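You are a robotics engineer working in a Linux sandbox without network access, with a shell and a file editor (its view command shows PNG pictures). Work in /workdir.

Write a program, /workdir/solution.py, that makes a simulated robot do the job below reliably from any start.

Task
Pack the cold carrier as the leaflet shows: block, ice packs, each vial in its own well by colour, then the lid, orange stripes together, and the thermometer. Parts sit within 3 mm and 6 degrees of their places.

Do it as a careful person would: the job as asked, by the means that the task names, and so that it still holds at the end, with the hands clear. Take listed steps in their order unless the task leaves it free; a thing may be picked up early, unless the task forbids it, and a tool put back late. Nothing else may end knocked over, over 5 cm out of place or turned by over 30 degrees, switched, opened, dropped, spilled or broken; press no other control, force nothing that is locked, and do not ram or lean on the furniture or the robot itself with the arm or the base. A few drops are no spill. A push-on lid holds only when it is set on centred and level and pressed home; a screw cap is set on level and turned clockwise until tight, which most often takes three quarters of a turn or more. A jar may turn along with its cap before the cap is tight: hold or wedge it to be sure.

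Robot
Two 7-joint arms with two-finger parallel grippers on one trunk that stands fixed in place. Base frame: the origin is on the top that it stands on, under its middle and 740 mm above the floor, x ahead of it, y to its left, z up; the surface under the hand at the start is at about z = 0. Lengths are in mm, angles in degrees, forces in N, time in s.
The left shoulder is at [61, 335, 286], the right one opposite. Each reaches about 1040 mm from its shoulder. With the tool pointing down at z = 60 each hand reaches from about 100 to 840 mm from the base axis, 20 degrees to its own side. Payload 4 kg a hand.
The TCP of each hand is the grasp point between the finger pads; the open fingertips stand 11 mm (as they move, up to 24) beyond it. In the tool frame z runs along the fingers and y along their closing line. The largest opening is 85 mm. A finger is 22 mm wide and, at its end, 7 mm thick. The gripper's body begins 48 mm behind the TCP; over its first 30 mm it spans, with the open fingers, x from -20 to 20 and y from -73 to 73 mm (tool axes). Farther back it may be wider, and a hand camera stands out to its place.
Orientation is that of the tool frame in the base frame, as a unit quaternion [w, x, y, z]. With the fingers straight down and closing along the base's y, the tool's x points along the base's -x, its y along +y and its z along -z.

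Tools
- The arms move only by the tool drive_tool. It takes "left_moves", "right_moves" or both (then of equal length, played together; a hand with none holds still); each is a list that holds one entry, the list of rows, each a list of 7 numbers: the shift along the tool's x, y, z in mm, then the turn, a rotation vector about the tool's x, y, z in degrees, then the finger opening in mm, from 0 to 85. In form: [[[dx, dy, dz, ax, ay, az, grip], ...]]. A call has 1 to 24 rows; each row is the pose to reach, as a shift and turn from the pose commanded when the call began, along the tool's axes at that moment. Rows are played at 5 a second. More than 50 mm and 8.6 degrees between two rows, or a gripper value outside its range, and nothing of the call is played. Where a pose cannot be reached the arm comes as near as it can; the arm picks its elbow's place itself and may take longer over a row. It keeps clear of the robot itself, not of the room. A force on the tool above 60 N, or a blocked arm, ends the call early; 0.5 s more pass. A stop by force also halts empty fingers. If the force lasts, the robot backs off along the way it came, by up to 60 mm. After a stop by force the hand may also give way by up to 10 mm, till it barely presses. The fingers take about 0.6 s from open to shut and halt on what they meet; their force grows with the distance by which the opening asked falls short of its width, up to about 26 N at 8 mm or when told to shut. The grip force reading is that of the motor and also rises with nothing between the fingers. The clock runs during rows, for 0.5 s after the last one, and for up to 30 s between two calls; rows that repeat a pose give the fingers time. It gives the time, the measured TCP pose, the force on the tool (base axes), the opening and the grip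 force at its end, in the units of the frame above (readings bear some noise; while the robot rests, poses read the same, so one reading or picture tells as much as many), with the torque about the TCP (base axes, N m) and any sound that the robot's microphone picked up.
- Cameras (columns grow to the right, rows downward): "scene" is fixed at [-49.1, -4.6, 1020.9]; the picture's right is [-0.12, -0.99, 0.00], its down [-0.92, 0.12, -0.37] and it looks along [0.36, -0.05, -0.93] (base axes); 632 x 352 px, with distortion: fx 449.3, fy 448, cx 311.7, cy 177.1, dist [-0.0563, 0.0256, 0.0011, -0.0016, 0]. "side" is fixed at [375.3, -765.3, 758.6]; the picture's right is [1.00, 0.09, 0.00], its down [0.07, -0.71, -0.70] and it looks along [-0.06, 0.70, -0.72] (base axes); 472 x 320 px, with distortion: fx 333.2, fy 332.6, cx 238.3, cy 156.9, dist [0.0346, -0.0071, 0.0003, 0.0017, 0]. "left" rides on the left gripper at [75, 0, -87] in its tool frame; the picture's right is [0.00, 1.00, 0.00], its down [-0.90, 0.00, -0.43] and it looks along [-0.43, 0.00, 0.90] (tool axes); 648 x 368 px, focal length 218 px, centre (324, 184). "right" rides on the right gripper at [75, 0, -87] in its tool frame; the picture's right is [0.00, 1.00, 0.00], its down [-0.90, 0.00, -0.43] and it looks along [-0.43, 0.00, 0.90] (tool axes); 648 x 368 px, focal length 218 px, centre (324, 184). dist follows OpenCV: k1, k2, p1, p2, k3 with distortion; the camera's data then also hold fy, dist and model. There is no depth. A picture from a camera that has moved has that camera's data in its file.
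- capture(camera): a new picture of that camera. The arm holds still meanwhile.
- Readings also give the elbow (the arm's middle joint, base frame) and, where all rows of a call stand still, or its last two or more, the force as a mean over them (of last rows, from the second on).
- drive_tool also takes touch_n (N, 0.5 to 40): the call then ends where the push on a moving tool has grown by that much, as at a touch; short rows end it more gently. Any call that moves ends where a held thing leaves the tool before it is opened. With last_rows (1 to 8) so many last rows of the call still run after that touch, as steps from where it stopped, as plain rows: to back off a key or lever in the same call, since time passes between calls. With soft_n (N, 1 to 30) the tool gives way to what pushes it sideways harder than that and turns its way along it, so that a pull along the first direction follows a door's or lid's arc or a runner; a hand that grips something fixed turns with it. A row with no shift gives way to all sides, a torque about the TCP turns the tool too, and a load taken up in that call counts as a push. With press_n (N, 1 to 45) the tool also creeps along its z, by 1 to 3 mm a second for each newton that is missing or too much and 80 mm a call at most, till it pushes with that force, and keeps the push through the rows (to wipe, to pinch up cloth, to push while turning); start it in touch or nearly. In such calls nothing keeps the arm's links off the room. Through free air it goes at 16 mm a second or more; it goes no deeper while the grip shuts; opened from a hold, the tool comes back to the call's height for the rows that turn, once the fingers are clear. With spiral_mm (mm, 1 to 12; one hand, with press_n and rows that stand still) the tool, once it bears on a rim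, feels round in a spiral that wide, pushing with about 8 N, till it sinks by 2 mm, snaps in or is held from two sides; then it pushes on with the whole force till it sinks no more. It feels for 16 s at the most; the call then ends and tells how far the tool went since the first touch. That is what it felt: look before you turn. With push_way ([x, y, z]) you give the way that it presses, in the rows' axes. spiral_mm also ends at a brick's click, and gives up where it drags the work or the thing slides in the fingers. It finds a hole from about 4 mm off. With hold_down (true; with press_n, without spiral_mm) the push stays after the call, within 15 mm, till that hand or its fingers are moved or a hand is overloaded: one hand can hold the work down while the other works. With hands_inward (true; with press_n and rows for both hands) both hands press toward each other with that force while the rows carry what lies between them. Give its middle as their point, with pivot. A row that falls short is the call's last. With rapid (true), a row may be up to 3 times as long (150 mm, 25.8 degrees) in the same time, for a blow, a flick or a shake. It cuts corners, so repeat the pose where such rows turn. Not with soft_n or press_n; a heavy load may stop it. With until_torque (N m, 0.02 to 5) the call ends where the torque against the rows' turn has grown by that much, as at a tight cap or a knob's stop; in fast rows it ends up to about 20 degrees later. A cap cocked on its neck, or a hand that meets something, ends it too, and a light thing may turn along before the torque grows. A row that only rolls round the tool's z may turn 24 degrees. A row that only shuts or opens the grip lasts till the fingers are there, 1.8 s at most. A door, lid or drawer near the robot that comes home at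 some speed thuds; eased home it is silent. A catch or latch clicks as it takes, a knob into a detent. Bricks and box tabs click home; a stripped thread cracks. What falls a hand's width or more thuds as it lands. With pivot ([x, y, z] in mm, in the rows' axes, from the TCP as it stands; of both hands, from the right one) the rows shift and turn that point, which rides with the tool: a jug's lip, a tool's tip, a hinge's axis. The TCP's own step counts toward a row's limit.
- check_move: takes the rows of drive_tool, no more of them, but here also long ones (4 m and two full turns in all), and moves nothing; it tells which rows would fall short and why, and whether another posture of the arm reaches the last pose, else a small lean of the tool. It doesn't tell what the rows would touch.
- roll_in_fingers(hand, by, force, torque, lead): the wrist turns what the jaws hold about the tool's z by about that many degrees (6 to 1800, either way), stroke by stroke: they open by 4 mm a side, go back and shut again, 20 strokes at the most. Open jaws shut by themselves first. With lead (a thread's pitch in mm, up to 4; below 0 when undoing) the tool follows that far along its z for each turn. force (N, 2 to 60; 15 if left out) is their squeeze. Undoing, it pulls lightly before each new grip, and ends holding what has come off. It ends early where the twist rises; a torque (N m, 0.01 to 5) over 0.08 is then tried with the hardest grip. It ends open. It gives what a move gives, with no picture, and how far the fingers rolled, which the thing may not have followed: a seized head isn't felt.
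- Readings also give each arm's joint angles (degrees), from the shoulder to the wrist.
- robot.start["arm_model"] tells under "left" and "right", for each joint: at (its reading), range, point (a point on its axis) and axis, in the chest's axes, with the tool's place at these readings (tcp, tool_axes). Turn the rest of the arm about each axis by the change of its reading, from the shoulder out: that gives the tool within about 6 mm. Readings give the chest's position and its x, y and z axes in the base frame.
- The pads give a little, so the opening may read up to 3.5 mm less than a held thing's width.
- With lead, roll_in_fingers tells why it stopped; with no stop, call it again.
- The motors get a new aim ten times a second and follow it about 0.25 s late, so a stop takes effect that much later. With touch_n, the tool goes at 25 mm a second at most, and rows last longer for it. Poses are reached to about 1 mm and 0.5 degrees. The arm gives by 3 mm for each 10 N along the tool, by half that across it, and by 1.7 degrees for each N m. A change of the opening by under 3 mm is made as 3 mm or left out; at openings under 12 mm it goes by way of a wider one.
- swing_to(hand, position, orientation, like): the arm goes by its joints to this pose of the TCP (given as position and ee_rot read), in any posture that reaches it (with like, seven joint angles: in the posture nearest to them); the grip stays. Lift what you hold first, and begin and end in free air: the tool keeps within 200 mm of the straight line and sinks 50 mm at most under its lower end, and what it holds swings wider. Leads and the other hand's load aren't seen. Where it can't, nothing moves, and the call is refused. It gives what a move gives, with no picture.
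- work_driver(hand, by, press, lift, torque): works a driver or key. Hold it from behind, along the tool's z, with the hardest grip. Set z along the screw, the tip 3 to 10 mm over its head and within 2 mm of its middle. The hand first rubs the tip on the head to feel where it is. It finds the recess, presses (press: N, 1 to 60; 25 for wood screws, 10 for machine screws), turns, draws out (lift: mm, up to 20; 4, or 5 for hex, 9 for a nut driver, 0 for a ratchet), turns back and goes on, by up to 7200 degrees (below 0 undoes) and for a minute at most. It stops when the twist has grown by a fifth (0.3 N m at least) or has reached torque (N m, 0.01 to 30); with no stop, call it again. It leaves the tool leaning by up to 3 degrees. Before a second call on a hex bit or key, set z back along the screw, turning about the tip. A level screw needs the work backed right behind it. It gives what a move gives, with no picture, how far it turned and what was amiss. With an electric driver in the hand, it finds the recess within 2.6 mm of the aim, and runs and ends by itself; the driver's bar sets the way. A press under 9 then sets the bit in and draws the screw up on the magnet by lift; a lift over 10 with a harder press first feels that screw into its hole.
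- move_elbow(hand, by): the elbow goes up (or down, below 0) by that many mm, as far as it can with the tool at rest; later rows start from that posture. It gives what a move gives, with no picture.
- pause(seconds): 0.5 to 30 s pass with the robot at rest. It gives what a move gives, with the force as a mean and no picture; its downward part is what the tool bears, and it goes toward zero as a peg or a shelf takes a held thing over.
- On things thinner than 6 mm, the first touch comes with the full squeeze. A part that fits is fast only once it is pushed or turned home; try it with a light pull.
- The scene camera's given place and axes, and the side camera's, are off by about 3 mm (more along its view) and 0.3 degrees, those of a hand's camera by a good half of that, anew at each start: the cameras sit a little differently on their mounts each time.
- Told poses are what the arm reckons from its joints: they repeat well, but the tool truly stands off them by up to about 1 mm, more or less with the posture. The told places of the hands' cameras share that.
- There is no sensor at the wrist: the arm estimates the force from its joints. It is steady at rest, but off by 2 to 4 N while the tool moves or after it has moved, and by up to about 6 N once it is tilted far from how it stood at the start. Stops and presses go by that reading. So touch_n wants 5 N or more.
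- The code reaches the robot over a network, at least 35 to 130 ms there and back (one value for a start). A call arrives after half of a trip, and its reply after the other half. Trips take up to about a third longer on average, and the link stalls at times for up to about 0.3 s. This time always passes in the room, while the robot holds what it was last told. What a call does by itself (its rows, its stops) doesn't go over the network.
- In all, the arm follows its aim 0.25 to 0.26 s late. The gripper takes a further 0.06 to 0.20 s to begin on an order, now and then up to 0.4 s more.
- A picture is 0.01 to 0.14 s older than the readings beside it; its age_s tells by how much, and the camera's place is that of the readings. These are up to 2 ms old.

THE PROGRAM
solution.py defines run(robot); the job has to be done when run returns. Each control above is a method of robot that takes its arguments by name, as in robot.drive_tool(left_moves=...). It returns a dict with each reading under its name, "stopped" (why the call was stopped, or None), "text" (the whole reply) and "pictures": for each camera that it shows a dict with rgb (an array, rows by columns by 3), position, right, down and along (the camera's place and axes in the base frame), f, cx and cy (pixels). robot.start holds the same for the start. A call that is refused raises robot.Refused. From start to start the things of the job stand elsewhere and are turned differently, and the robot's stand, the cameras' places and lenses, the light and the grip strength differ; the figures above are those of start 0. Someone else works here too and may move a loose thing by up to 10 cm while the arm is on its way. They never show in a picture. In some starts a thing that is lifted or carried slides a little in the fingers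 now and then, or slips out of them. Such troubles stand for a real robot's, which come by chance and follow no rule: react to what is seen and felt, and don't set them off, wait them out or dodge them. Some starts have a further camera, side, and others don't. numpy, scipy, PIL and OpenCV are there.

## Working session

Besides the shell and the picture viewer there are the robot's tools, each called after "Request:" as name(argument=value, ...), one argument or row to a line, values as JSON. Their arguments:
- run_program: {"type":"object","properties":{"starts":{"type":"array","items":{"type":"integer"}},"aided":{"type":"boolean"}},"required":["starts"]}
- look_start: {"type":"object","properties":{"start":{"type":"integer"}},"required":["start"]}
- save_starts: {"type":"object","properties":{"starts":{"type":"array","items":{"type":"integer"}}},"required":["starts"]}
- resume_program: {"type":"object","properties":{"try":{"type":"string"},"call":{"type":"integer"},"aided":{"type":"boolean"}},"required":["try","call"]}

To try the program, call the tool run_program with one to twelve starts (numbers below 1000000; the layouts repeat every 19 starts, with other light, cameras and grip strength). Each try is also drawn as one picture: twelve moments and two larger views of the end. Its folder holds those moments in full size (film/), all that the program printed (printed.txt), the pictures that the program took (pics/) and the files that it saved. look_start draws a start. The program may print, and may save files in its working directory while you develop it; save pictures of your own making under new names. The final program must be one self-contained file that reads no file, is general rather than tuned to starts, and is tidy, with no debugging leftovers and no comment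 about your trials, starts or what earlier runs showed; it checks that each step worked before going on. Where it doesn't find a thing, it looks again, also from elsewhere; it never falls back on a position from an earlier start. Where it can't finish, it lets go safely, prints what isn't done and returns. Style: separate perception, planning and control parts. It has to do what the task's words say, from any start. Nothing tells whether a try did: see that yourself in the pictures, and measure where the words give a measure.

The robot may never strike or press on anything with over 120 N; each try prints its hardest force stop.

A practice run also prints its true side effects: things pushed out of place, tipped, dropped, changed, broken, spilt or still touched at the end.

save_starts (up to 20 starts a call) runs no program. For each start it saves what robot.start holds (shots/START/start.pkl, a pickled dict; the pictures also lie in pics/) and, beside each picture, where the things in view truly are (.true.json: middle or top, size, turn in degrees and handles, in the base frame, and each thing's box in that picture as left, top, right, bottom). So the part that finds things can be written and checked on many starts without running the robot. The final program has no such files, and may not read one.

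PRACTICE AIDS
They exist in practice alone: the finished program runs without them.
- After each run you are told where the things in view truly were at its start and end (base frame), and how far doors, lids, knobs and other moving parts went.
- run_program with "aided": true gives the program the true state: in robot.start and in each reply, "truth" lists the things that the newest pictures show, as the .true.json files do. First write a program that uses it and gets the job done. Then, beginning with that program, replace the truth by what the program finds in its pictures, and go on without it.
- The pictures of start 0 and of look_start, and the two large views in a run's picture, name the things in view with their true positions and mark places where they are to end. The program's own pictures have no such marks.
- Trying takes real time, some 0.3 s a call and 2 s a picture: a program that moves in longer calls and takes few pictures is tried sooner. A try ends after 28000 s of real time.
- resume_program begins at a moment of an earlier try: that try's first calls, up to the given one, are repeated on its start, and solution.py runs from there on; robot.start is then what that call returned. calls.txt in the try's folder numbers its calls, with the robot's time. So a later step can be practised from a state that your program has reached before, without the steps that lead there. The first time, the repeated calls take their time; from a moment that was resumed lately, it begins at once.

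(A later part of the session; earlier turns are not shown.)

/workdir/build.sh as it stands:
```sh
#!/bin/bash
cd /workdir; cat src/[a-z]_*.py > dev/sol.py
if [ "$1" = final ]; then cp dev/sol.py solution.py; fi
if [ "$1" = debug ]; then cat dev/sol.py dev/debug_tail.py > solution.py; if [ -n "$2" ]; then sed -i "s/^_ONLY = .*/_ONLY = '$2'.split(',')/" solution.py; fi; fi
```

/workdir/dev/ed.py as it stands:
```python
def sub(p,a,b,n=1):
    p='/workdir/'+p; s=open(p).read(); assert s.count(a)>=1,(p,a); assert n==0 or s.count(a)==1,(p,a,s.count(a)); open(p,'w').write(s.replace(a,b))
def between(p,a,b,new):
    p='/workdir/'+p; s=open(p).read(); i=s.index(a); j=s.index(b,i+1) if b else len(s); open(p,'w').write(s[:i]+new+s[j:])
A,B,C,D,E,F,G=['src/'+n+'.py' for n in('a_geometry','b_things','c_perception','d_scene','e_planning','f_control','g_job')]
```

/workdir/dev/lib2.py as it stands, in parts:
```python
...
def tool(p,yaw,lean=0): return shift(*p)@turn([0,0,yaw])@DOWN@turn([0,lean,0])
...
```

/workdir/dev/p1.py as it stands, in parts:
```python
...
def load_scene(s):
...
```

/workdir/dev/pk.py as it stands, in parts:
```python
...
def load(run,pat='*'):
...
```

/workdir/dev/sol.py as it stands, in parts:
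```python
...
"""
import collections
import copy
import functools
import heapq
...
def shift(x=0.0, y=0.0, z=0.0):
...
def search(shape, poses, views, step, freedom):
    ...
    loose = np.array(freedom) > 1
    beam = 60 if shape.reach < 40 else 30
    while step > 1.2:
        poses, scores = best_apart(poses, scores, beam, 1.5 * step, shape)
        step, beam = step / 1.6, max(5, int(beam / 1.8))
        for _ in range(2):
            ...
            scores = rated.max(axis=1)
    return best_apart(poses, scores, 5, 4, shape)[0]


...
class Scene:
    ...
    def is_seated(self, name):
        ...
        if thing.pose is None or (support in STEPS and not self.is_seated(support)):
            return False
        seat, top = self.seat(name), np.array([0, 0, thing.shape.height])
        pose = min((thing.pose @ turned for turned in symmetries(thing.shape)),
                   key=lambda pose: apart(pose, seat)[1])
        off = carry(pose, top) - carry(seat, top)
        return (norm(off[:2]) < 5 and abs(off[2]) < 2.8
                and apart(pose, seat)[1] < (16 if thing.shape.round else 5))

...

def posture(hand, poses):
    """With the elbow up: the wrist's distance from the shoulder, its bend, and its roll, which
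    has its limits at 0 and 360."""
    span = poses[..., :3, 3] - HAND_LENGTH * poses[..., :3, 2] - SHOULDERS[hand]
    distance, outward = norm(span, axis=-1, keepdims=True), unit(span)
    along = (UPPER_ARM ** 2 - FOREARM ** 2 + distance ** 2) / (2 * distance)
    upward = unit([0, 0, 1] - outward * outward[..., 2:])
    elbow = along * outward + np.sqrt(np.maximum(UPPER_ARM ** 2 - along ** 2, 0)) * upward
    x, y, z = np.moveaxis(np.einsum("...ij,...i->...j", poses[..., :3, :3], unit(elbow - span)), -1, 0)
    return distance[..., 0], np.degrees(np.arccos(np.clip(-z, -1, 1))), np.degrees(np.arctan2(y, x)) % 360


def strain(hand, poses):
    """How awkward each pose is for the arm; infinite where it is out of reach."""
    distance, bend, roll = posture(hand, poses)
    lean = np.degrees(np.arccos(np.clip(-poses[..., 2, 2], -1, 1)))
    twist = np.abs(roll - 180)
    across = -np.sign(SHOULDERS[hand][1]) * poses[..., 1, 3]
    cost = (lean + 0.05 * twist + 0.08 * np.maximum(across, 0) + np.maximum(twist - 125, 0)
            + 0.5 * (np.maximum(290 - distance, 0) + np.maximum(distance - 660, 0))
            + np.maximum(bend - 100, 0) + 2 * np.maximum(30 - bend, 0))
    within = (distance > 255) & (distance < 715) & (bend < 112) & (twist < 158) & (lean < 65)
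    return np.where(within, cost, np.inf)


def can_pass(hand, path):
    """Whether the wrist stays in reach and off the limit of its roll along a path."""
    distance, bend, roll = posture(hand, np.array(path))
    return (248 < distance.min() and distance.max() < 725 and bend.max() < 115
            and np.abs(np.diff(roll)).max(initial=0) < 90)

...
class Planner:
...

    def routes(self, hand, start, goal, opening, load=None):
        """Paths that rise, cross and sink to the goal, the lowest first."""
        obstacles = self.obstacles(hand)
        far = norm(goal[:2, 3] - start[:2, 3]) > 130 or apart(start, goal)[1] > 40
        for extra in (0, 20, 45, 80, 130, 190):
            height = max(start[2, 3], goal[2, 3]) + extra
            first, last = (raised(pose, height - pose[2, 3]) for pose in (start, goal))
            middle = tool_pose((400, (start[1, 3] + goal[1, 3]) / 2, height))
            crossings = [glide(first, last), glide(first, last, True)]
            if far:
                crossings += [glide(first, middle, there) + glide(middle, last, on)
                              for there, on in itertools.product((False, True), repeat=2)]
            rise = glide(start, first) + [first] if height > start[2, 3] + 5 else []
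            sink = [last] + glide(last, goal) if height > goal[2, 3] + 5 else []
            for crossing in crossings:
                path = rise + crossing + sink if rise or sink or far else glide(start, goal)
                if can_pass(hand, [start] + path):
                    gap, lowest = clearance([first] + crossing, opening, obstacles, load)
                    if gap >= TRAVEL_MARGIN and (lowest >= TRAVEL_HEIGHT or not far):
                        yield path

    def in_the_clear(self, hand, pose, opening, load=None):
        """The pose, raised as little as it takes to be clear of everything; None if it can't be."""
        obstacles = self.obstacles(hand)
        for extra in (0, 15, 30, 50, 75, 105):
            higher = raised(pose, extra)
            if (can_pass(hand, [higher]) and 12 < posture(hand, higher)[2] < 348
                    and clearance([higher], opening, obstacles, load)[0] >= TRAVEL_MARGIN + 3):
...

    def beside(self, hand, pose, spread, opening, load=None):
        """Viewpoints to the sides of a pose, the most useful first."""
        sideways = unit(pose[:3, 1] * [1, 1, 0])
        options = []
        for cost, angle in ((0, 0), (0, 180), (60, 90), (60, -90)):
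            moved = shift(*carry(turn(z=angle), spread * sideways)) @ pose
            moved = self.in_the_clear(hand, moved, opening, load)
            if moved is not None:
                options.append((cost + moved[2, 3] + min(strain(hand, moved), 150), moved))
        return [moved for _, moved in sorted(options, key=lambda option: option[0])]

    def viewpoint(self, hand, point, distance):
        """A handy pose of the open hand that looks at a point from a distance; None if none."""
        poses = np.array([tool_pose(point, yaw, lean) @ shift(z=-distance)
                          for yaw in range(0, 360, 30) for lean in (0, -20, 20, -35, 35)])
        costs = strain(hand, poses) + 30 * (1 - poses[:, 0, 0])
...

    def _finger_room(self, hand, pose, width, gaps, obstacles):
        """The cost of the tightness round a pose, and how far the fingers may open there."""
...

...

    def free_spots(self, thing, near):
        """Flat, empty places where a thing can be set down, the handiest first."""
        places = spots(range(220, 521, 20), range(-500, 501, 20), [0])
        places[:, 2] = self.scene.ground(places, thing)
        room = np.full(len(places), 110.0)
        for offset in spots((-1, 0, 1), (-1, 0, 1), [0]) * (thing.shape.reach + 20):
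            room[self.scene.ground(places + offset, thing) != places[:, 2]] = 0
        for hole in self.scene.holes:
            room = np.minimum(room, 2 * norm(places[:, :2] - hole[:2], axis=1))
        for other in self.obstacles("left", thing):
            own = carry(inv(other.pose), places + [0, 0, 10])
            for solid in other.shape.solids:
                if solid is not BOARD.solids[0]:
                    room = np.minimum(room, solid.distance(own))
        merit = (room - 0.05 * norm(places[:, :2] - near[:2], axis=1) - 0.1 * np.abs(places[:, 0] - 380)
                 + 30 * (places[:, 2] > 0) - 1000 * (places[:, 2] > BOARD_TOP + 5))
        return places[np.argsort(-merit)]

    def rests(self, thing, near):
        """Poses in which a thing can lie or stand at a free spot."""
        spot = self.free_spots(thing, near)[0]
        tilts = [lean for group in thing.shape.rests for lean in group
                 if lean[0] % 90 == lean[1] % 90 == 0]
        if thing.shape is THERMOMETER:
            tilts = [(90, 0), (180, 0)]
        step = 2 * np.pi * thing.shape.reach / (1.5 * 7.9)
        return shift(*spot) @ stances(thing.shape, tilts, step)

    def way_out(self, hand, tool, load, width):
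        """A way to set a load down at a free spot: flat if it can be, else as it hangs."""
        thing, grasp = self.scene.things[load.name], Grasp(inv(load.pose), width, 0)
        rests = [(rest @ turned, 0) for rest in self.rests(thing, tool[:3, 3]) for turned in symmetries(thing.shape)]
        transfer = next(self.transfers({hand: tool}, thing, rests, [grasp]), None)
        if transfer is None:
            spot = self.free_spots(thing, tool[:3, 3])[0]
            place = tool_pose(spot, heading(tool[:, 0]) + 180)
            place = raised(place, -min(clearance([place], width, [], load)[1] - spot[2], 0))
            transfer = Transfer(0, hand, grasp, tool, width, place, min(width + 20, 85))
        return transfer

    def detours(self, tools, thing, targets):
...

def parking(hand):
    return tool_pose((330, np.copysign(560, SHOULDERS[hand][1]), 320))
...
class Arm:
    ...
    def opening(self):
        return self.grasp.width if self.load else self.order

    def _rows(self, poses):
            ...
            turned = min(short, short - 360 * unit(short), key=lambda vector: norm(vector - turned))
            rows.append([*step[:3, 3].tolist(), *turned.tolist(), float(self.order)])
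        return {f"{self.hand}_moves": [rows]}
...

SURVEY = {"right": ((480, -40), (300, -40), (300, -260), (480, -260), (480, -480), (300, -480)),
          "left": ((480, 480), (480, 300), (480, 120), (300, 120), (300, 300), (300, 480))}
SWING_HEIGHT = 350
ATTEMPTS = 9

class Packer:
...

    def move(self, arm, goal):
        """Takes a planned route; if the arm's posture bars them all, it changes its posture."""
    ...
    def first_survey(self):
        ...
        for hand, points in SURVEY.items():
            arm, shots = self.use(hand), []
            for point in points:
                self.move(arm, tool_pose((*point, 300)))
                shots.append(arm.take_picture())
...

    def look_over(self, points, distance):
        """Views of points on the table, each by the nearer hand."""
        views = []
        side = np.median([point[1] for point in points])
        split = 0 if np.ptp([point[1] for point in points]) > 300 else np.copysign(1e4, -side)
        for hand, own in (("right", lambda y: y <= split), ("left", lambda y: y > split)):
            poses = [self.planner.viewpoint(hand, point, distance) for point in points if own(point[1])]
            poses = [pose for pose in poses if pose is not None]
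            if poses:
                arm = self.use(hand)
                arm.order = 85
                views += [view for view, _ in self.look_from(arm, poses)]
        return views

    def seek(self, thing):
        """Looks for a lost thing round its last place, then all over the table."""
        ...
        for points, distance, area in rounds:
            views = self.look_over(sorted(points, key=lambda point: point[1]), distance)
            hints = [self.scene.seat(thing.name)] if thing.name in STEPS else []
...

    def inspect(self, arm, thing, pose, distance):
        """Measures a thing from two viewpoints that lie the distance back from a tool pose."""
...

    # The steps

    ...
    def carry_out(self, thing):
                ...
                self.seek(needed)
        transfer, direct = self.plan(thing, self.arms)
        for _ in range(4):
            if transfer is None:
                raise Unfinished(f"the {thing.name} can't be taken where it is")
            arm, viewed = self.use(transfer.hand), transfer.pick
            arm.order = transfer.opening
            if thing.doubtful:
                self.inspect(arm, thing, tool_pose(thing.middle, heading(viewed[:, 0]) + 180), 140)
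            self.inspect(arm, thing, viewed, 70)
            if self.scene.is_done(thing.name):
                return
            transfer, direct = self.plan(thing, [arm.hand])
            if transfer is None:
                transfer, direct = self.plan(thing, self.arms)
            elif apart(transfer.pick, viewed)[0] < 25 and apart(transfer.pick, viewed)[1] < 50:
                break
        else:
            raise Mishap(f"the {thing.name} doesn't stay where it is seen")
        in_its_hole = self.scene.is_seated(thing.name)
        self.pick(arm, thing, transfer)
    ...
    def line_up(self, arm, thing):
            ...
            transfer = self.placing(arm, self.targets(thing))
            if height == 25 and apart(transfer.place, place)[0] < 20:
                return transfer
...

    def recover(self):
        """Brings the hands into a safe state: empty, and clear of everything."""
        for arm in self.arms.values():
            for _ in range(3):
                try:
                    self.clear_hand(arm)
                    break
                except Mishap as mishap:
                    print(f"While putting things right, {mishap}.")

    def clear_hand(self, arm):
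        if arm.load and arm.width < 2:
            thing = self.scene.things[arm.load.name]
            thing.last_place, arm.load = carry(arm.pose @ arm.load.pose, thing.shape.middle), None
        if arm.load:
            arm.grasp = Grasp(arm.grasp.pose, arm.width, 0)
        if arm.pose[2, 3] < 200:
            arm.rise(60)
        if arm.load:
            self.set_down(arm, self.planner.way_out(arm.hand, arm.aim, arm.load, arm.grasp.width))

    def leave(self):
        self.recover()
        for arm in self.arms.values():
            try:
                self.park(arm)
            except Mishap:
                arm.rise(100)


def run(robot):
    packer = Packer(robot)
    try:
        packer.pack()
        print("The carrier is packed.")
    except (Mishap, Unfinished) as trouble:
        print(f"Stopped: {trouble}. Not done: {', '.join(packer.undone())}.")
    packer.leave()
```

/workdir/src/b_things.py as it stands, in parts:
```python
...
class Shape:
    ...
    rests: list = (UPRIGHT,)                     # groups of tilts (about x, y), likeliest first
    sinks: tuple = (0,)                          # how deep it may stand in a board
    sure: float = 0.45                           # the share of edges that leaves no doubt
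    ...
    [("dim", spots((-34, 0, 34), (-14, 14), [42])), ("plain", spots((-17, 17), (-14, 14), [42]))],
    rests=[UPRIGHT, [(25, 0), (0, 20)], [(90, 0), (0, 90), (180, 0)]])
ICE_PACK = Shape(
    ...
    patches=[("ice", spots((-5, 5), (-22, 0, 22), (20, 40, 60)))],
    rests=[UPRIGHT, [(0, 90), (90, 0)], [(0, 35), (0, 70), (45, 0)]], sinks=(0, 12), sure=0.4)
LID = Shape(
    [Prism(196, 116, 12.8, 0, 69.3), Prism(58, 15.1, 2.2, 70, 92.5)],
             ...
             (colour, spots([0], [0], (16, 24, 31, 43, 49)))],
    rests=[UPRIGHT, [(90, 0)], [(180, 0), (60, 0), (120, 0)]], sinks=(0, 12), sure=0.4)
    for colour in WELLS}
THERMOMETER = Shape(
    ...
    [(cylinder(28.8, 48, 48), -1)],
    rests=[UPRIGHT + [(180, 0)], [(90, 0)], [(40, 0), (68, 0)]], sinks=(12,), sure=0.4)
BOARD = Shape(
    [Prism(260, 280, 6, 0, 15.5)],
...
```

```bash
cd /workdir/dev; export OMP_NUM_THREADS=1 OPENBLAS_NUM_THREADS=1; python3 - <<'E'
from ed import *
sub(C,"    beam = 60 if shape.reach < 40 else 30\n","    beam, finalists = (90, 14) if shape.reach < 40 else (30, 5)\n")
sub(C,"max(5, int(beam / 1.8))","max(finalists, int(beam / 1.6))")
sub(C,"best_apart(poses, scores, 5, 4, shape)[0]","best_apart(poses, scores, finalists, 4, shape)[0]")

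# ---- planning: routes
between(E,'def posture(hand','def strain(','''def posture(hand, poses):
    """With the elbow up: the wrist's distance from the shoulder, its bend, and its roll, which
    has its limits at 0 and 360."""
    span = poses[..., :3, 3] - HAND_LENGTH * poses[..., :3, 2] - SHOULDERS[hand]
    distance, outward = norm(span, axis=-1, keepdims=True), unit(span)
    along = (UPPER_ARM ** 2 - FOREARM ** 2 + distance ** 2) / (2 * distance)
    upward = unit([0, 0, 1] - outward * outward[..., 2:])
    elbow = along * outward + np.sqrt(np.maximum(UPPER_ARM ** 2 - along ** 2, 0)) * upward
    forearm = np.einsum("...ij,...i->...j", poses[..., :3, :3], unit(elbow - span))
    x, y, z = np.moveaxis(forearm, -1, 0)
    bend, roll = np.degrees([np.arccos(np.clip(-z, -1, 1)), np.arctan2(y, x)])
    return distance[..., 0], bend, roll % 360


def sweep(hand, start, goal, height):
    """Poses from start to goal that straighten the hand and carry it round the shoulder."""
    def bearing_radius_roll(pose):
        wrist = (pose[:3, 3] - HAND_LENGTH * pose[:3, 2] - SHOULDERS[hand])[:2]
        return np.clip([heading(wrist), norm(wrist), posture(hand, pose)[2]],
                       [-180, 290, 25], [180, 560, 335])

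    stations = [tool_pose((*carry(turn(z=bearing), np.array([radius, 0, 0]))[:2]
                           + SHOULDERS[hand][:2], height), bearing + roll)
                for bearing, radius, roll
                in np.linspace(bearing_radius_roll(start), bearing_radius_roll(goal), 5)]
    return [pose for first, last in itertools.pairwise([start, *stations, goal])
            for pose in glide(first, last)]


''')
between(E,'    def routes(self','    def in_the_clear','''    def routes(self, hand, start, goal, opening, load=None):
        """Paths that rise, cross and sink to the goal: straight across, the lowest first, and
        then round the shoulder."""
        obstacles = self.obstacles(hand)
        far = norm(goal[:2, 3] - start[:2, 3]) > 130 or apart(start, goal)[1] > 40

        def crossings():
            for extra in (0, 20, 45, 80, 130):
                height = max(start[2, 3], goal[2, 3]) + extra
                first, last = (raised(pose, height - pose[2, 3]) for pose in (start, goal))
                for long_way in (False, True):
                    crossing = glide(first, last, long_way)
                    if not far or clearance([first] + crossing, opening, [], load)[1] >= TRAVEL_HEIGHT:
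                        yield first, crossing
            for extra, height in itertools.product((45, 0, 90), (230, 310)):
                first, last = (raised(pose, extra * (pose[2, 3] < 250)) for pose in (start, goal))
                yield first, sweep(hand, first, last, height)

        for first, crossing in crossings():
            rise = glide(start, first) + [first] if first[2, 3] > start[2, 3] + 5 else []
            sink = crossing[-1:] + glide(crossing[-1], goal) if crossing[-1][2, 3] > goal[2, 3] + 5 else []
            path = rise + crossing[:-1] + (crossing[-1:] + sink if sink else [goal])
            if (can_pass(hand, [start] + path)
                    and clearance([first] + crossing, opening, obstacles, load)[0] >= TRAVEL_MARGIN):
                yield path

''')
between(E,'    def beside(self','    def viewpoint','''    def beside(self, hand, pose, spread, opening, load=None):
        """Viewpoints to the sides of a pose, the most useful first."""
        sideways = unit(pose[:3, 1] * [1, 1, 0])
        options = []
        for cost, angle in ((0, 0), (0, 180), (150, 90), (150, -90)):
            place = pose[:3, 3] + carry(turn(z=angle), spread * sideways)
            for twist in (0, 20, -20, 40, -40):
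                moved = shift(*place) @ turn(z=twist) @ shift(*-pose[:3, 3]) @ pose
                moved = self.in_the_clear(hand, moved, opening, load)
                if moved is not None and abs(posture(hand, moved)[2] - posture(hand, pose)[2]) < 90:
                    options.append((cost + abs(twist) + moved[2, 3] + min(strain(hand, moved), 100), moved))
                    break
        return [moved for _, moved in sorted(options, key=lambda option: option[0])]

''')
between(E,'    def viewpoint','    def _finger_room','''    def viewpoint(self, hand, point, distance, like=DOWN @ turn(z=180)):
        """A handy pose of the open hand that looks at a point from a distance, turned much like
        another pose; None if there is none."""
        poses = np.array([tool_pose(point, yaw, lean) @ shift(z=-distance)
                          for yaw in range(0, 360, 30) for lean in (0, -20, 20, -35, 35)])
        costs = strain(hand, poses) + 30 * (1 - poses[:, :2, 0] @ unit(like[:2, 0]))
        for index in np.argsort(costs)[:20]:
            pose = self.in_the_clear(hand, poses[index], 85) if costs[index] < np.inf else None
            if pose is not None:
                return pose
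        return None

''')
between(E,'    def free_spots','def parking','''    def free_spots(self, thing, near):
        """Some flat, empty places, well apart, where a thing can be set down; the handiest first."""
        places = spots(range(220, 521, 20), range(-500, 501, 20), [0])
        places[:, 2] = self.scene.ground(places, thing)
        room = np.full(len(places), thing.shape.reach + 70)
        for offset in spots((-1, 0, 1), (-1, 0, 1), [0]) * (thing.shape.reach + 15):
            room[self.scene.ground(places + offset, thing) != places[:, 2]] = 0
        for hole in self.scene.holes:
            room = np.minimum(room, 2 * norm(places[:, :2] - hole[:2], axis=1))
        for other in self.obstacles("left", thing) + [self.beyond_boards()]:
            own = carry(inv(other.pose), places + [0, 0, 10])
            for solid in other.shape.solids:
                if solid is not BOARD.solids[0]:
                    room = np.minimum(room, solid.distance(own))
        room[places[:, 2] > BOARD_TOP + 5] = 0
        merit = room - 0.05 * norm(places[:, :2] - near[:2], axis=1) - 0.1 * np.abs(places[:, 0] - 380)
        chosen = []
        for index in np.argsort(-merit):
            if (not chosen or room[index] > thing.shape.reach + 20) and all(
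                    norm(places[index] - place) > 110 for place in chosen):
                chosen.append(places[index])
        return chosen[:5]

    def beyond_boards(self):
        """The far side of the left board, which is not known to be free."""
        edges = [thing.middle[1] + 145 for thing in self.scene.known() if thing.shape in (BOARD, VIAL_BOARD)]
        return Thing("beyond the boards", WALL, shift(y=max(edges + [300])) @ turn(z=90))

    def rests(self, thing, near, tilts):
        """Poses in which a thing can rest at a free spot with one of the tilts."""
        poses = stances(thing.shape, tilts, 2 * np.pi * thing.shape.reach / (1.5 * 7.9))
        return [shift(*spot) @ pose for spot in self.free_spots(thing, near) for pose in poses]

    def ways_out(self, hand, tool, load, width):
        """Ways to set a load down at a free spot: flat if it can be, else as it hangs."""
        thing, grasp = self.scene.things[load.name], Grasp(inv(load.pose), width, 0)
        rests = [(rest @ turned, 0) for rest in self.rests(thing, tool[:3, 3], thing.shape.steady)
                 for turned in symmetries(thing.shape)]
        yield from itertools.islice(self.transfers({hand: tool}, thing, rests, [grasp]), 0, 12, 4)
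        for spot, yaw in itertools.product(self.free_spots(thing, tool[:3, 3]), (180, 90, -90)):
            place = tool_pose(spot, yaw)
            place = raised(place, spot[2] - clearance([place], width, [], load)[1])
            if strain(hand, place) < np.inf:
                yield Transfer(0, hand, grasp, tool, width, place, width + 20)

    def detours(self, tools, thing, targets):
        """Ways to lay a thing down afresh, so that a second grasp can bring it to a target."""
        stops = []
        for rest in self.rests(thing, thing.middle, thing.shape.steady):
            thing.pose, before = rest, thing.pose
            onward = next(self.transfers(tools, thing, targets), None)
            thing.pose = before
            if onward:
                stops += [(rest @ turned, onward.cost) for turned in symmetries(thing.shape)]
        return self.transfers(tools, thing, stops) if stops else iter(())


''')
sub(B,"    sinks: tuple = (0,) ","    steady: tuple = ((0, 0),)                    # tilts with which it can be set down\n    sinks: tuple = (0,) ")
sub(B,"rests=[UPRIGHT, [(25, 0), (0, 20)], [(90, 0), (0, 90), (180, 0)]])","rests=[UPRIGHT, [(25, 0), (0, 20)], [(90, 0), (0, 90), (180, 0)]],\n    steady=((0, 0), (90, 0), (0, 90)))")
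sub(B,"[(0, 35), (0, 70), (45, 0)]], sinks","[(0, 35), (0, 70), (45, 0)]],\n    steady=((0, 0), (90, 0)), sinks")
sub(B,"[(180, 0), (60, 0), (120, 0)]], sinks","[(180, 0), (60, 0), (120, 0)]],\n    steady=((0, 0), (90, 0)), sinks")
sub(B,"[(40, 0), (68, 0)]], sinks","[(40, 0), (68, 0)]],\n    steady=((90, 0), (180, 0)), sinks")

# ---- scene
sub(D,'''            return False
        for thing in seated +''','''            return False
        if apart(lead.pose, before)[1] > 90:  # it looks much the same from either end
            self.find(lead, views, None, [lead.pose @ turn(z=180)])
        if apart(lead.pose, before)[1] > 90:
            lead.pose = lead.pose @ turn(z=180)
        for thing in seated +''')

# ---- control
sub(F,"                                         float(self.order)" if False else "float(self.order)])","float(min(self.order, 85))])")
sub(F,"return self.grasp.width if self.load else self.order","return self.grasp.width if self.load else min(self.order, 85)")

# ---- job
between(G,'    def move(self','    def park','''    def travel(self, arm, goal):
        """Takes the first planned route that the arm can follow; tells if there was one."""
        routes = self.planner.routes(arm.hand, arm.aim, goal, arm.opening, arm.load)
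        for path in itertools.islice(routes, 8):
            if len(path) < 4 or arm.can_follow(path):
                arm.follow(path)
                return True
        return False

    def straighten(self, arm):
        """Brings the arm into the posture that the planner reckons with."""
        home = tool_pose((380, SHOULDERS[arm.hand][1], 350))
        if not self.travel(arm, home):
            arm.rise(max(0, home[2, 3] - arm.aim[2, 3]))
        arm.swing(home)

    def move(self, arm, goal):
        if not self.travel(arm, goal):
            self.straighten(arm)
            if not self.travel(arm, goal):
                self.planner.failures.append((arm.hand, goal))
                raise Mishap(f"the {arm.hand} hand has no way to {goal[:3, 3].round()}")

''')
sub(G,"SWING_HEIGHT = 350\n","")
sub(G,"            arm, shots = self.use(hand), []\n","            arm, shots = self.use(hand), []\n            self.straighten(arm)\n")
sub(G,'''SURVEY = {"right": ((480, -40), (300, -40), (300, -260), (480, -260), (480, -480), (300, -480)),
          "left": ((480, 480), (480, 300), (480, 120), (300, 120), (300, 300), (300, 480))}''',
'''SURVEY = {"right": ((300, -260), (300, -40), (480, -40), (480, -260), (480, -480), (300, -480)),
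          "left": ((300, 300), (300, 120), (480, 120), (480, 300), (480, 480), (300, 480))}''')
between(G,'    def look_over','    def seek','''    def look_over(self, points, distance):
        """Views of points on the table; each hand takes its side, or all if they lie together."""
        sides = points[:, 1] if np.ptp(points[:, 1]) > 300 else np.full(len(points), points[:, 1].mean())
        views = []
        for hand, own in (("right", points[sides <= 0]), ("left", points[sides > 0])):
            poses = [self.planner.viewpoint(hand, point, distance) for point in own]
            poses = [pose for pose in poses if pose is not None]
            if poses:
                arm = self.use(hand)
                arm.order = 85
                views += [view for view, _ in self.look_from(arm, poses)]
        return views

''')
sub(G,"self.look_over(sorted(points, key=lambda point: point[1]), distance)","self.look_over(points[np.argsort(points[:, 1], kind=\"stable\")], distance)")
between(G,'    def inspect','    # The steps','''    def inspect(self, arm, thing, pick):
        """Measures a thing from two viewpoints, if possible right behind the pose to pick it."""
        distance = 140 if thing.doubtful else 70
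        hover = None
        if tilt(pick) > 158:
            hover = self.planner.in_the_clear(arm.hand, pick @ shift(z=-distance), arm.opening)
        if hover is None:
            hover = self.planner.viewpoint(arm.hand, thing.middle, distance + 25, pick)
        if hover is None:
            self.planner.failures.append((arm.hand, pick))
            raise Mishap(f"there is no room to look at the {thing.name}")
        sides = self.planner.beside(arm.hand, hover, 70, arm.opening)[:1]
        views = [view for view, _ in self.look_from(arm, sides + [hover])]
        if not self.scene.find(thing, views, around(thing.middle, 115), [thing.pose]):
            if thing.doubtful:
                thing.refuted.append(thing.middle)
            self.scene.lose(thing)
            raise Mishap(f"the {thing.name} is not where it was")
        self.scene.review(views, thing)

''')
between(G,"        transfer, direct = self.plan(thing, self.arms)\n        for _ in range(4):","        in_its_hole =",'''        for _ in range(4):
            transfer, direct = self.plan(thing, self.arms)
            if transfer is None:
                raise Unfinished(f"the {thing.name} can't be taken where it is")
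            arm, expected, from_afar = self.use(transfer.hand), thing.middle, thing.doubtful
            arm.order = transfer.opening
            self.inspect(arm, thing, transfer.pick)
            if self.scene.is_done(thing.name):
                return
            if norm(thing.middle - expected) < 20 and (thing.doubtful or not from_afar):
                transfer, direct = self.plan(thing, [arm.hand])
                if transfer is not None:
                    break
        else:
            raise Mishap(f"the {thing.name} doesn't stay where it is seen")
''')
sub(G,"if height == 25 and apart(transfer.place, place)[0] < 20:","if height == 25 and max(apart(transfer.place, place)) < 20:")
between(G,'    def recover','def run','''    def recover(self):
        """Brings the hands into a safe state: empty, and clear of everything."""
        for arm in self.arms.values():
            for attempt in range(6):
                try:
                    self.clear_hand(arm, attempt)
                    break
                except Mishap as mishap:
                    print(f"While putting things right, {mishap}.")
            else:
                raise Unfinished(f"the {arm.hand} hand can't be cleared")

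    def clear_hand(self, arm, attempt):
        if arm.load and arm.width < 2:
            thing = self.scene.things[arm.load.name]
            thing.last_place, arm.load = carry(arm.pose @ arm.load.pose, thing.shape.middle), None
        if arm.load:
            arm.grasp = Grasp(arm.grasp.pose, arm.width, 0)
        if arm.pose[2, 3] < 200:
            arm.rise(60)
        if arm.load:
            ways = list(self.planner.ways_out(arm.hand, arm.aim, arm.load, arm.grasp.width))
            if not ways:
                raise Mishap(f"there is no place for the {arm.load.name}")
            self.set_down(arm, ways[attempt % len(ways)])

    def leave(self):
        """Lets go safely of whatever is still held, and takes the hands away."""
        for arm in self.arms.values():
            with contextlib.suppress(Mishap):
                if arm.load:
                    arm.lower(raised(arm.aim, -arm.aim[2, 3]), 6)
                    self.let_go(arm, arm.width + 14)
            with contextlib.suppress(Mishap):
                self.park(arm)


''')
between(G,'def run','','''def run(robot):
    packer = Packer(robot)
    try:
        packer.pack()
        print("The carrier is packed.")
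    except (Mishap, Unfinished) as trouble:
        print(f"Stopped: {trouble}. Not done: {', '.join(packer.undone())}.")
    packer.leave()
''')
sub(A,"import collections\n","import collections\nimport contextlib\n")
E
cd ..; ./build.sh; cd dev; python3 th1.py 014_start10 015_start10 | grep " 13 "; cat p1.py
```

```text
014_start10 13 12 0.55/0.32 err [0.6 0.7 1.2] tilt 90 90
015_start10 13 12 0.52/0.24 err [ 0.6  1.6 -0.3] tilt 90 90
import sys; sys.path.insert(0,'/workdir/dev')
from s3 import *
class R: pass
def load_scene(s):
    f='/workdir/view/scene%d.pkl'%s
    S=Scene()
    for n,(p,vb) in pickle.load(open(f,'rb')).items():
        S.things[n].pose=p
        if vb: S.things[n].shape=VIAL_BOARD; S.holes+=[carry(p,h.middle) for h,_ in VIAL_BOARD.marks]
        if 'ice' in n: S.holes+=list(carry(p,spots([0],(-20,20),[0])))
    return S
def desc(T): return '(%d,%d,%d l%d y%d)'%(*T[:3,3],np.degrees(np.arccos(-T[2,2])),heading(-T[:,0]))
if __name__=='__main__':
  for s in map(int,sys.argv[1:]):
    S=load_scene(s); P=Packer.__new__(Packer); P.scene=S; P.planner=Planner(S); P.arms={}
    for h in SHOULDERS: a=R(); a.aim=parking(h); P.arms[h]=a
    out=[]
    for n in STEPS:
        th=S.things[n]
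        for k in range(3):
            t=time.time(); tr,direct=P.plan(th,P.arms)
            if tr is None: out.append('**%s NONE'%n); break
            pose=th.pose; th.pose=None; L=Thing(n,th.shape,inv(tr.grasp.pose))
            hov=P.planner.in_the_clear(tr.hand,raised(tr.place,STEPS[n].depth+25),tr.grasp.width,L)
            r=None if hov is None else next(P.planner.routes(tr.hand,tr.pick,hov,tr.grasp.width,L),None)
            th.pose=pose; h2=P.planner.in_the_clear(tr.hand,tr.pick@shift(z=-70),tr.opening)
            r2=None if h2 is None else next(P.planner.routes(tr.hand,P.arms[tr.hand].aim,h2,tr.opening),None)
            th.pose=tr.place@inv(tr.grasp.pose)
            odd=tr.cost>45 or not r or not r2 or not direct or time.time()-t>2
            if odd: out.append('%s%s %s c%d %s>%s o%d/%d %s %.0fs'%('' if r and r2 else '**',n,tr.hand[0],tr.cost,desc(tr.pick),desc(tr.place),tr.opening,tr.release,r and (len(r),int(max(q[2,3] for q in r))),time.time()-t))
            if hov is not None: P.arms[tr.hand].aim=hov
            if direct: break
        th.pose=S.seat(n)
    print(s,s%19,'\n      '.join(out),flush=True)
```

```bash
cd /workdir/dev; export OMP_NUM_THREADS=1 OPENBLAS_NUM_THREADS=1; ls ../view/scene*.pkl | wc -l; cat > mock.py <<'E'
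"""Kinematic dry run of the real Packer with perfect perception. mock.py [-v] [-d SEED..] starts"""
import sys; sys.path.insert(0,'/workdir/dev')
import pickle, time, sol
from sol import *
from p1 import load_scene, desc
VERB=False
class W: pass
class FakeView:
    def __init__(s,camera): s.camera=camera; s.eye=camera[:3,3]
    def from_tool(s,t): return s
    def past(s,l): return s
    def sees(s,p):
        c=carry(inv(s.camera),p); return c[2]>20 and abs(c[0]/c[2])<1.4 and -0.8<c[1]/c[2]<0.6 and c[2]<520
def say(*a):
    if VERB: print('   ',*a)
def note(*a): W.notes.append(' '.join(map(str,a))); say('NOTE',*a)
def rest_z(name,pose):
    T=W.true.things[name]; skin=carry(pose,T.shape.skin); keep=T.pose; T.pose=None
    g=W.true.ground(skin,T); T.pose=keep
    return (skin[:,2]-g).min()
class MockArm(Arm):
    def __init__(s,robot,hand):
        s.hand=hand; s.aim=s._pose=tool_pose((440,np.sign(SHOULDERS[hand][1])*330,310),0 if False else 100); s.order=85; s._w=85; s.load=s.grasp=None; s.lens=np.eye(4); s.reading={'stopped':None}; s.held=None
    pose=property(lambda s:s._pose); width=property(lambda s:s._w)
    def can_follow(s,path): return can_pass(s.hand,[s.aim]+path)
    def swing(s,pose): s.aim=s._pose=pose; W.swings+=1
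    def _drive(s,poses,**o):
        W.calls+=1; W.rows+=len(poses); assert len(poses)<=24,len(poses)
        for a,b in zip([s.aim]+poses,poses):
            d,an=apart(a,b); assert d<50 and an<8.6,(d,an)
        if not can_pass(s.hand,[s.aim]+poses): note('unreachable',desc(poses[-1]))
        s.reading={'stopped':None}; end=poses[-1]
        if s.held and 'touch_n' in o:
            n,rel=s.held; p=end@rel; seat=W.true.seat(n); T=W.true.things[n]
            m=carry(p,T.shape.middle); ms=carry(seat,T.shape.middle)
            gap=m[2]-ms[2] if norm((m-ms)[:2])<3 else rest_z(n,p)
            if gap<0: end=raised(end,-gap); s.reading={'stopped':'touch'}; poses=[q for q in poses if q[2,3]>end[2,3]]+[end]
        obs=[t for t in W.true.known() if not(s.held and t.name==s.held[0])]
        g=clearance(poses,max(s._w,10),obs+[STAND])[0]
        if g<-2.0: note('hand hits %.1f'%g,desc(end))
        s._pose=s.aim=end
        if s.held and s.order>0:
            n,rel=s.held; s.held=None; W.true.things[n].pose=end@rel
        if not s.held:
            s._w=min(s.order,85)
            if s.order==0:
                for t in W.true.known():
                    if t.name in STEPS and norm(t.middle-end[:3,3])<70:
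                        rel=inv(t.pose)@end
                        for gr in grasps_of(t.shape):
                            if t.shape.round:
                                k=lambda q:np.array([np.hypot(*q[:2,3]),q[2,3],q[2,2],q[2,1]]); ok=norm(k(rel)-k(gr.pose))<1.5
                            else: ok=max(apart(rel,gr.pose))<4
                            if ok and not s.held: s.held=(t.name,inv(rel)); s._w=gr.width
                if s.held: W.true.things[s.held[0]].pose=None; W.since=0
        elif W.drop(s): s.held=None; s._w=0
        if s.load and abs(s.width-s.grasp.width)>5: raise Mishap('the %s has slipped'%s.load.name)
        return not s.reading['stopped']
    def take_picture(s): W.pics+=1; return None,s._pose@CAMERA_MOUNT,s._pose
    def look(s): W.pics+=1; return FakeView(s._pose@CAMERA_MOUNT),s._pose
def find(self,thing,views,area,hints=()):
    T=W.true.things[thing.name]
    if T.pose is None or not any(v.sees(T.middle) for v in views): return False
    m=T.middle
    if not(area and area[0]<=m[0]<=area[1] and area[2]<=m[1]<=area[3]) and not any(norm(carry(h,T.shape.middle)-m)<5 for h in hints): return False
    thing.pose=T.pose.copy(); thing.doubtful=False; thing.turn_known=thing.shape is THERMOMETER and tilt(T.pose)<60; return True
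Scene.find=find; Scene.review=lambda *a:None; Scene.refine_block=lambda *a:None
sol.measure_load=lambda load,*a:load.pose; sol.read_needle=lambda *a:None; sol.Arm=MockArm
def survey(self):
    for h in SURVEY:
        a=self.use(h); self.straighten(a)
        for p in SURVEY[h]: self.move(a,tool_pose((*p,300)))
    for n,t in W.true.things.items(): s=self.scene.things[n]; s.pose=t.pose.copy(); s.shape=t.shape; s.turn_known=False
    self.scene.holes=list(W.true.holes)
Packer.first_survey=survey
_pick=Packer.pick
def pick(self,arm,thing,tr):
    if tr.cost>60: W.odd.append('%s %s c%d %s>%s'%(thing.name,arm.hand[0],tr.cost,desc(tr.pick),desc(tr.place)))
    say('pick',thing.name,arm.hand,'c%d'%tr.cost,desc(tr.pick),desc(tr.place)); _pick(self,arm,thing,tr)
Packer.pick=pick
def random_pose(name,near,rng,reach,tilts=None):
    T=W.true.things[name]; keep=T.pose; T.pose=None
    for _ in range(300):
        xy=near[:2]+rng.uniform(-reach,reach,2)
        if norm(xy-near[:2])>reach or xy[0]<90: continue
        if tilts is None: p=shift(*(xy-near[:2]),0)@keep
        else: p=shift(*xy,0)@turn(z=rng.uniform(0,360))@stances(T.shape,[tilts[rng.integers(len(tilts))]],50)[0]
        p=raised(p,-rest_z(name,p)); skin=carry(p,T.shape.skin); g=W.true.ground(skin,T)
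        if np.ptp(g)>0 or g.max()>20: continue
        gap=min(min(so.distance(carry(inv(o.pose),skin)).min() for so in o.shape.solids if so is not BOARD.solids[0]) for o in W.true.known()+[STAND] if o.shape is not BOARD)
        if gap>2: T.pose=keep; return p
    T.pose=keep; return None
FALL={BLOCK:[(0,0),(0,0),(90,0),(180,0)],ICE_PACK:[(0,90),(0,90),(90,0)],LID:[(0,0)],THERMOMETER:[(90,0),(180,0)]}
def trial(s,seed):
    W.true=load_scene(s); W.notes=[]; W.odd=[]; W.calls=W.rows=W.pics=W.swings=0; W.since=0
    rng=np.random.default_rng(seed*100+s); victims=list(rng.choice(list(STEPS),2,replace=False)) if seed else []
    def drop(a):
        W.since+=1; n=a.held[0]
        if n in victims and W.since>=1 and a._pose[2,3]>120:
            T=W.true.things[n]; p=random_pose(n,a._pose[:3,3]*[1,1,0]+(a._pose[:3,3]-W.last)*-rng.uniform(0,1),rng,60,FALL.get(T.shape,[(90,0)]))
            if p is not None:
                victims.remove(n); T.pose=p; W.odd.append('DROP %s at %s t%d'%(n,T.middle.round(),tilt(p))); say(W.odd[-1]); return True
        W.last=a._pose[:3,3]
    W.drop=drop; W.last=np.zeros(3)
    P=Packer(None); out=[]; sol.print=lambda *a:(out.append(a[0]),say(a[0])); t=time.time()
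    try: P.pack(); res='ok'
    except (Mishap,Unfinished) as e: res='**FAIL %s'%e
    P.leave()
    if res=='ok' and not all(W.true.is_seated(n) for n in STEPS): res='**NOT SEATED'
    print(s,s%19,'seed',seed,res,'calls',W.calls,'rows',W.rows,'pics',W.pics,'swings',W.swings-2,'%.0fs'%(time.time()-t))
    for l in W.odd+[o for o in out if 'slipped' not in o][:6]+W.notes[:5]: print('      ',l)
    sys.stdout.flush()
if __name__=='__main__':
    a=sys.argv[1:]; VERB='-v' in a; a=[x for x in a if x!='-v']
    for seed in eval(a[0]):
        for s in eval(a[1]): trial(s,seed)
E
(python3 mock.py [0] "range(59,69)" > /tmp/m1.txt 2>&1 & python3 mock.py [0] "range(69,78)" > /tmp/m2.txt 2>&1; wait); cat /tmp/m1.txt /tmp/m2.txt
```

```text
19
59 2 seed 0 ok calls 223 rows 1490 pics 83 swings 0 12s
       white vial l c163 (192,-103,27 l45 y8)>(450,188,93 l45 y-106)
       thermometer r c288 (396,-288,26 l45 y123)>(418,-78,41 l45 y135)
       thermometer r c132 (444,-104,44 l35 y135)>(485,213,136 l55 y-61)
60 3 seed 0 ok calls 224 rows 1482 pics 83 swings 0 15s
       thermometer r c266 (544,-495,26 l45 y71)>(500,-501,26 l45 y90)
       thermometer r c130 (499,-465,30 l35 y90)>(389,-30,135 l55 y156)
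61 4 seed 0 ok calls 202 rows 1355 pics 77 swings 0 5s
62 5 seed 0 ok calls 200 rows 1298 pics 77 swings 0 5s
63 6 seed 0 ok calls 200 rows 1282 pics 77 swings 0 5s
64 7 seed 0 ok calls 201 rows 1300 pics 77 swings 0 4s
65 8 seed 0 ok calls 198 rows 1276 pics 77 swings 0 5s
66 9 seed 0 ok calls 240 rows 1757 pics 87 swings 1 16s
       white vial l c78 (144,-344,59 l19 y-155)>(207,-10,97 l19 y-164)
       white vial r c85 (152,-348,59 l39 y174)>(208,-1,97 l39 y-119)
       thermometer r c294 (478,-314,26 l34 y59)>(500,-483,23 l55 y-90)
       thermometer r c132 (499,-445,30 l35 y90)>(217,17,134 l54 y-179)
       Trying again: there is no room over the second ice pack.
       Trying again: there is no room over the white vial.
67 10 seed 0 ok calls 225 rows 1534 pics 83 swings 0 11s
       lid l c64 (499,451,116 l9 y-178)>(370,194,141 l9 y-6)
       thermometer r c185 (578,-88,45 l15 y-84)>(387,-67,59 l0 y-135)
       thermometer r c126 (375,-55,45 l34 y-45)>(441,209,136 l55 y-51)
68 11 seed 0 ok calls 226 rows 1481 pics 83 swings 0 13s
       thermometer r c184 (538,-453,42 l3 y-97)>(487,-512,44 l0 y135)
       thermometer r c134 (475,-524,29 l35 y-135)>(320,-106,136 l55 y-22)
69 12 seed 0 ok calls 199 rows 1287 pics 77 swings 0 5s
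       lid l c61 (529,439,115 l10 y176)>(426,189,140 l9 y-3)
       thermometer r c66 (520,-171,49 l21 y-65)>(367,158,140 l19 y176)
70 13 seed 0 ok calls 206 rows 1352 pics 80 swings 0 5s
71 14 seed 0 ok calls 204 rows 1376 pics 77 swings 0 6s
       second ice pack l c61 (214,457,82 l20 y-179)>(185,216,93 l20 y-170)
72 15 seed 0 ok calls 200 rows 1277 pics 77 swings 0 5s
73 16 seed 0 ok calls 226 rows 1538 pics 83 swings 0 17s
       thermometer r c285 (561,-426,25 l35 y-53)>(377,142,39 l55 y135)
       thermometer r c121 (404,115,46 l35 y-45)>(444,-25,136 l54 y-49)
74 17 seed 0 ok calls 202 rows 1330 pics 77 swings 0 4s
75 18 seed 0 ok calls 223 rows 1496 pics 83 swings 0 14s
       thermometer r c267 (604,-164,26 l44 y-89)>(378,-421,26 l45 y45)
       thermometer r c132 (405,-394,26 l44 y-135)>(282,143,137 l45 y-40)
76 0 seed 0 ok calls 200 rows 1306 pics 77 swings 0 5s
77 1 seed 0 ok calls 197 rows 1247 pics 77 swings 0 4s
```

```bash
cd /workdir; ls; wc -l src/*
```

```text
build.sh
dev
pics
runs
shots
solution.py
src
start0
view
  154 src/a_geometry.py
  125 src/b_things.py
  471 src/c_perception.py
  334 src/d_scene.py
  382 src/e_planning.py
  130 src/f_control.py
  351 src/g_job.py
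 1947 total
```

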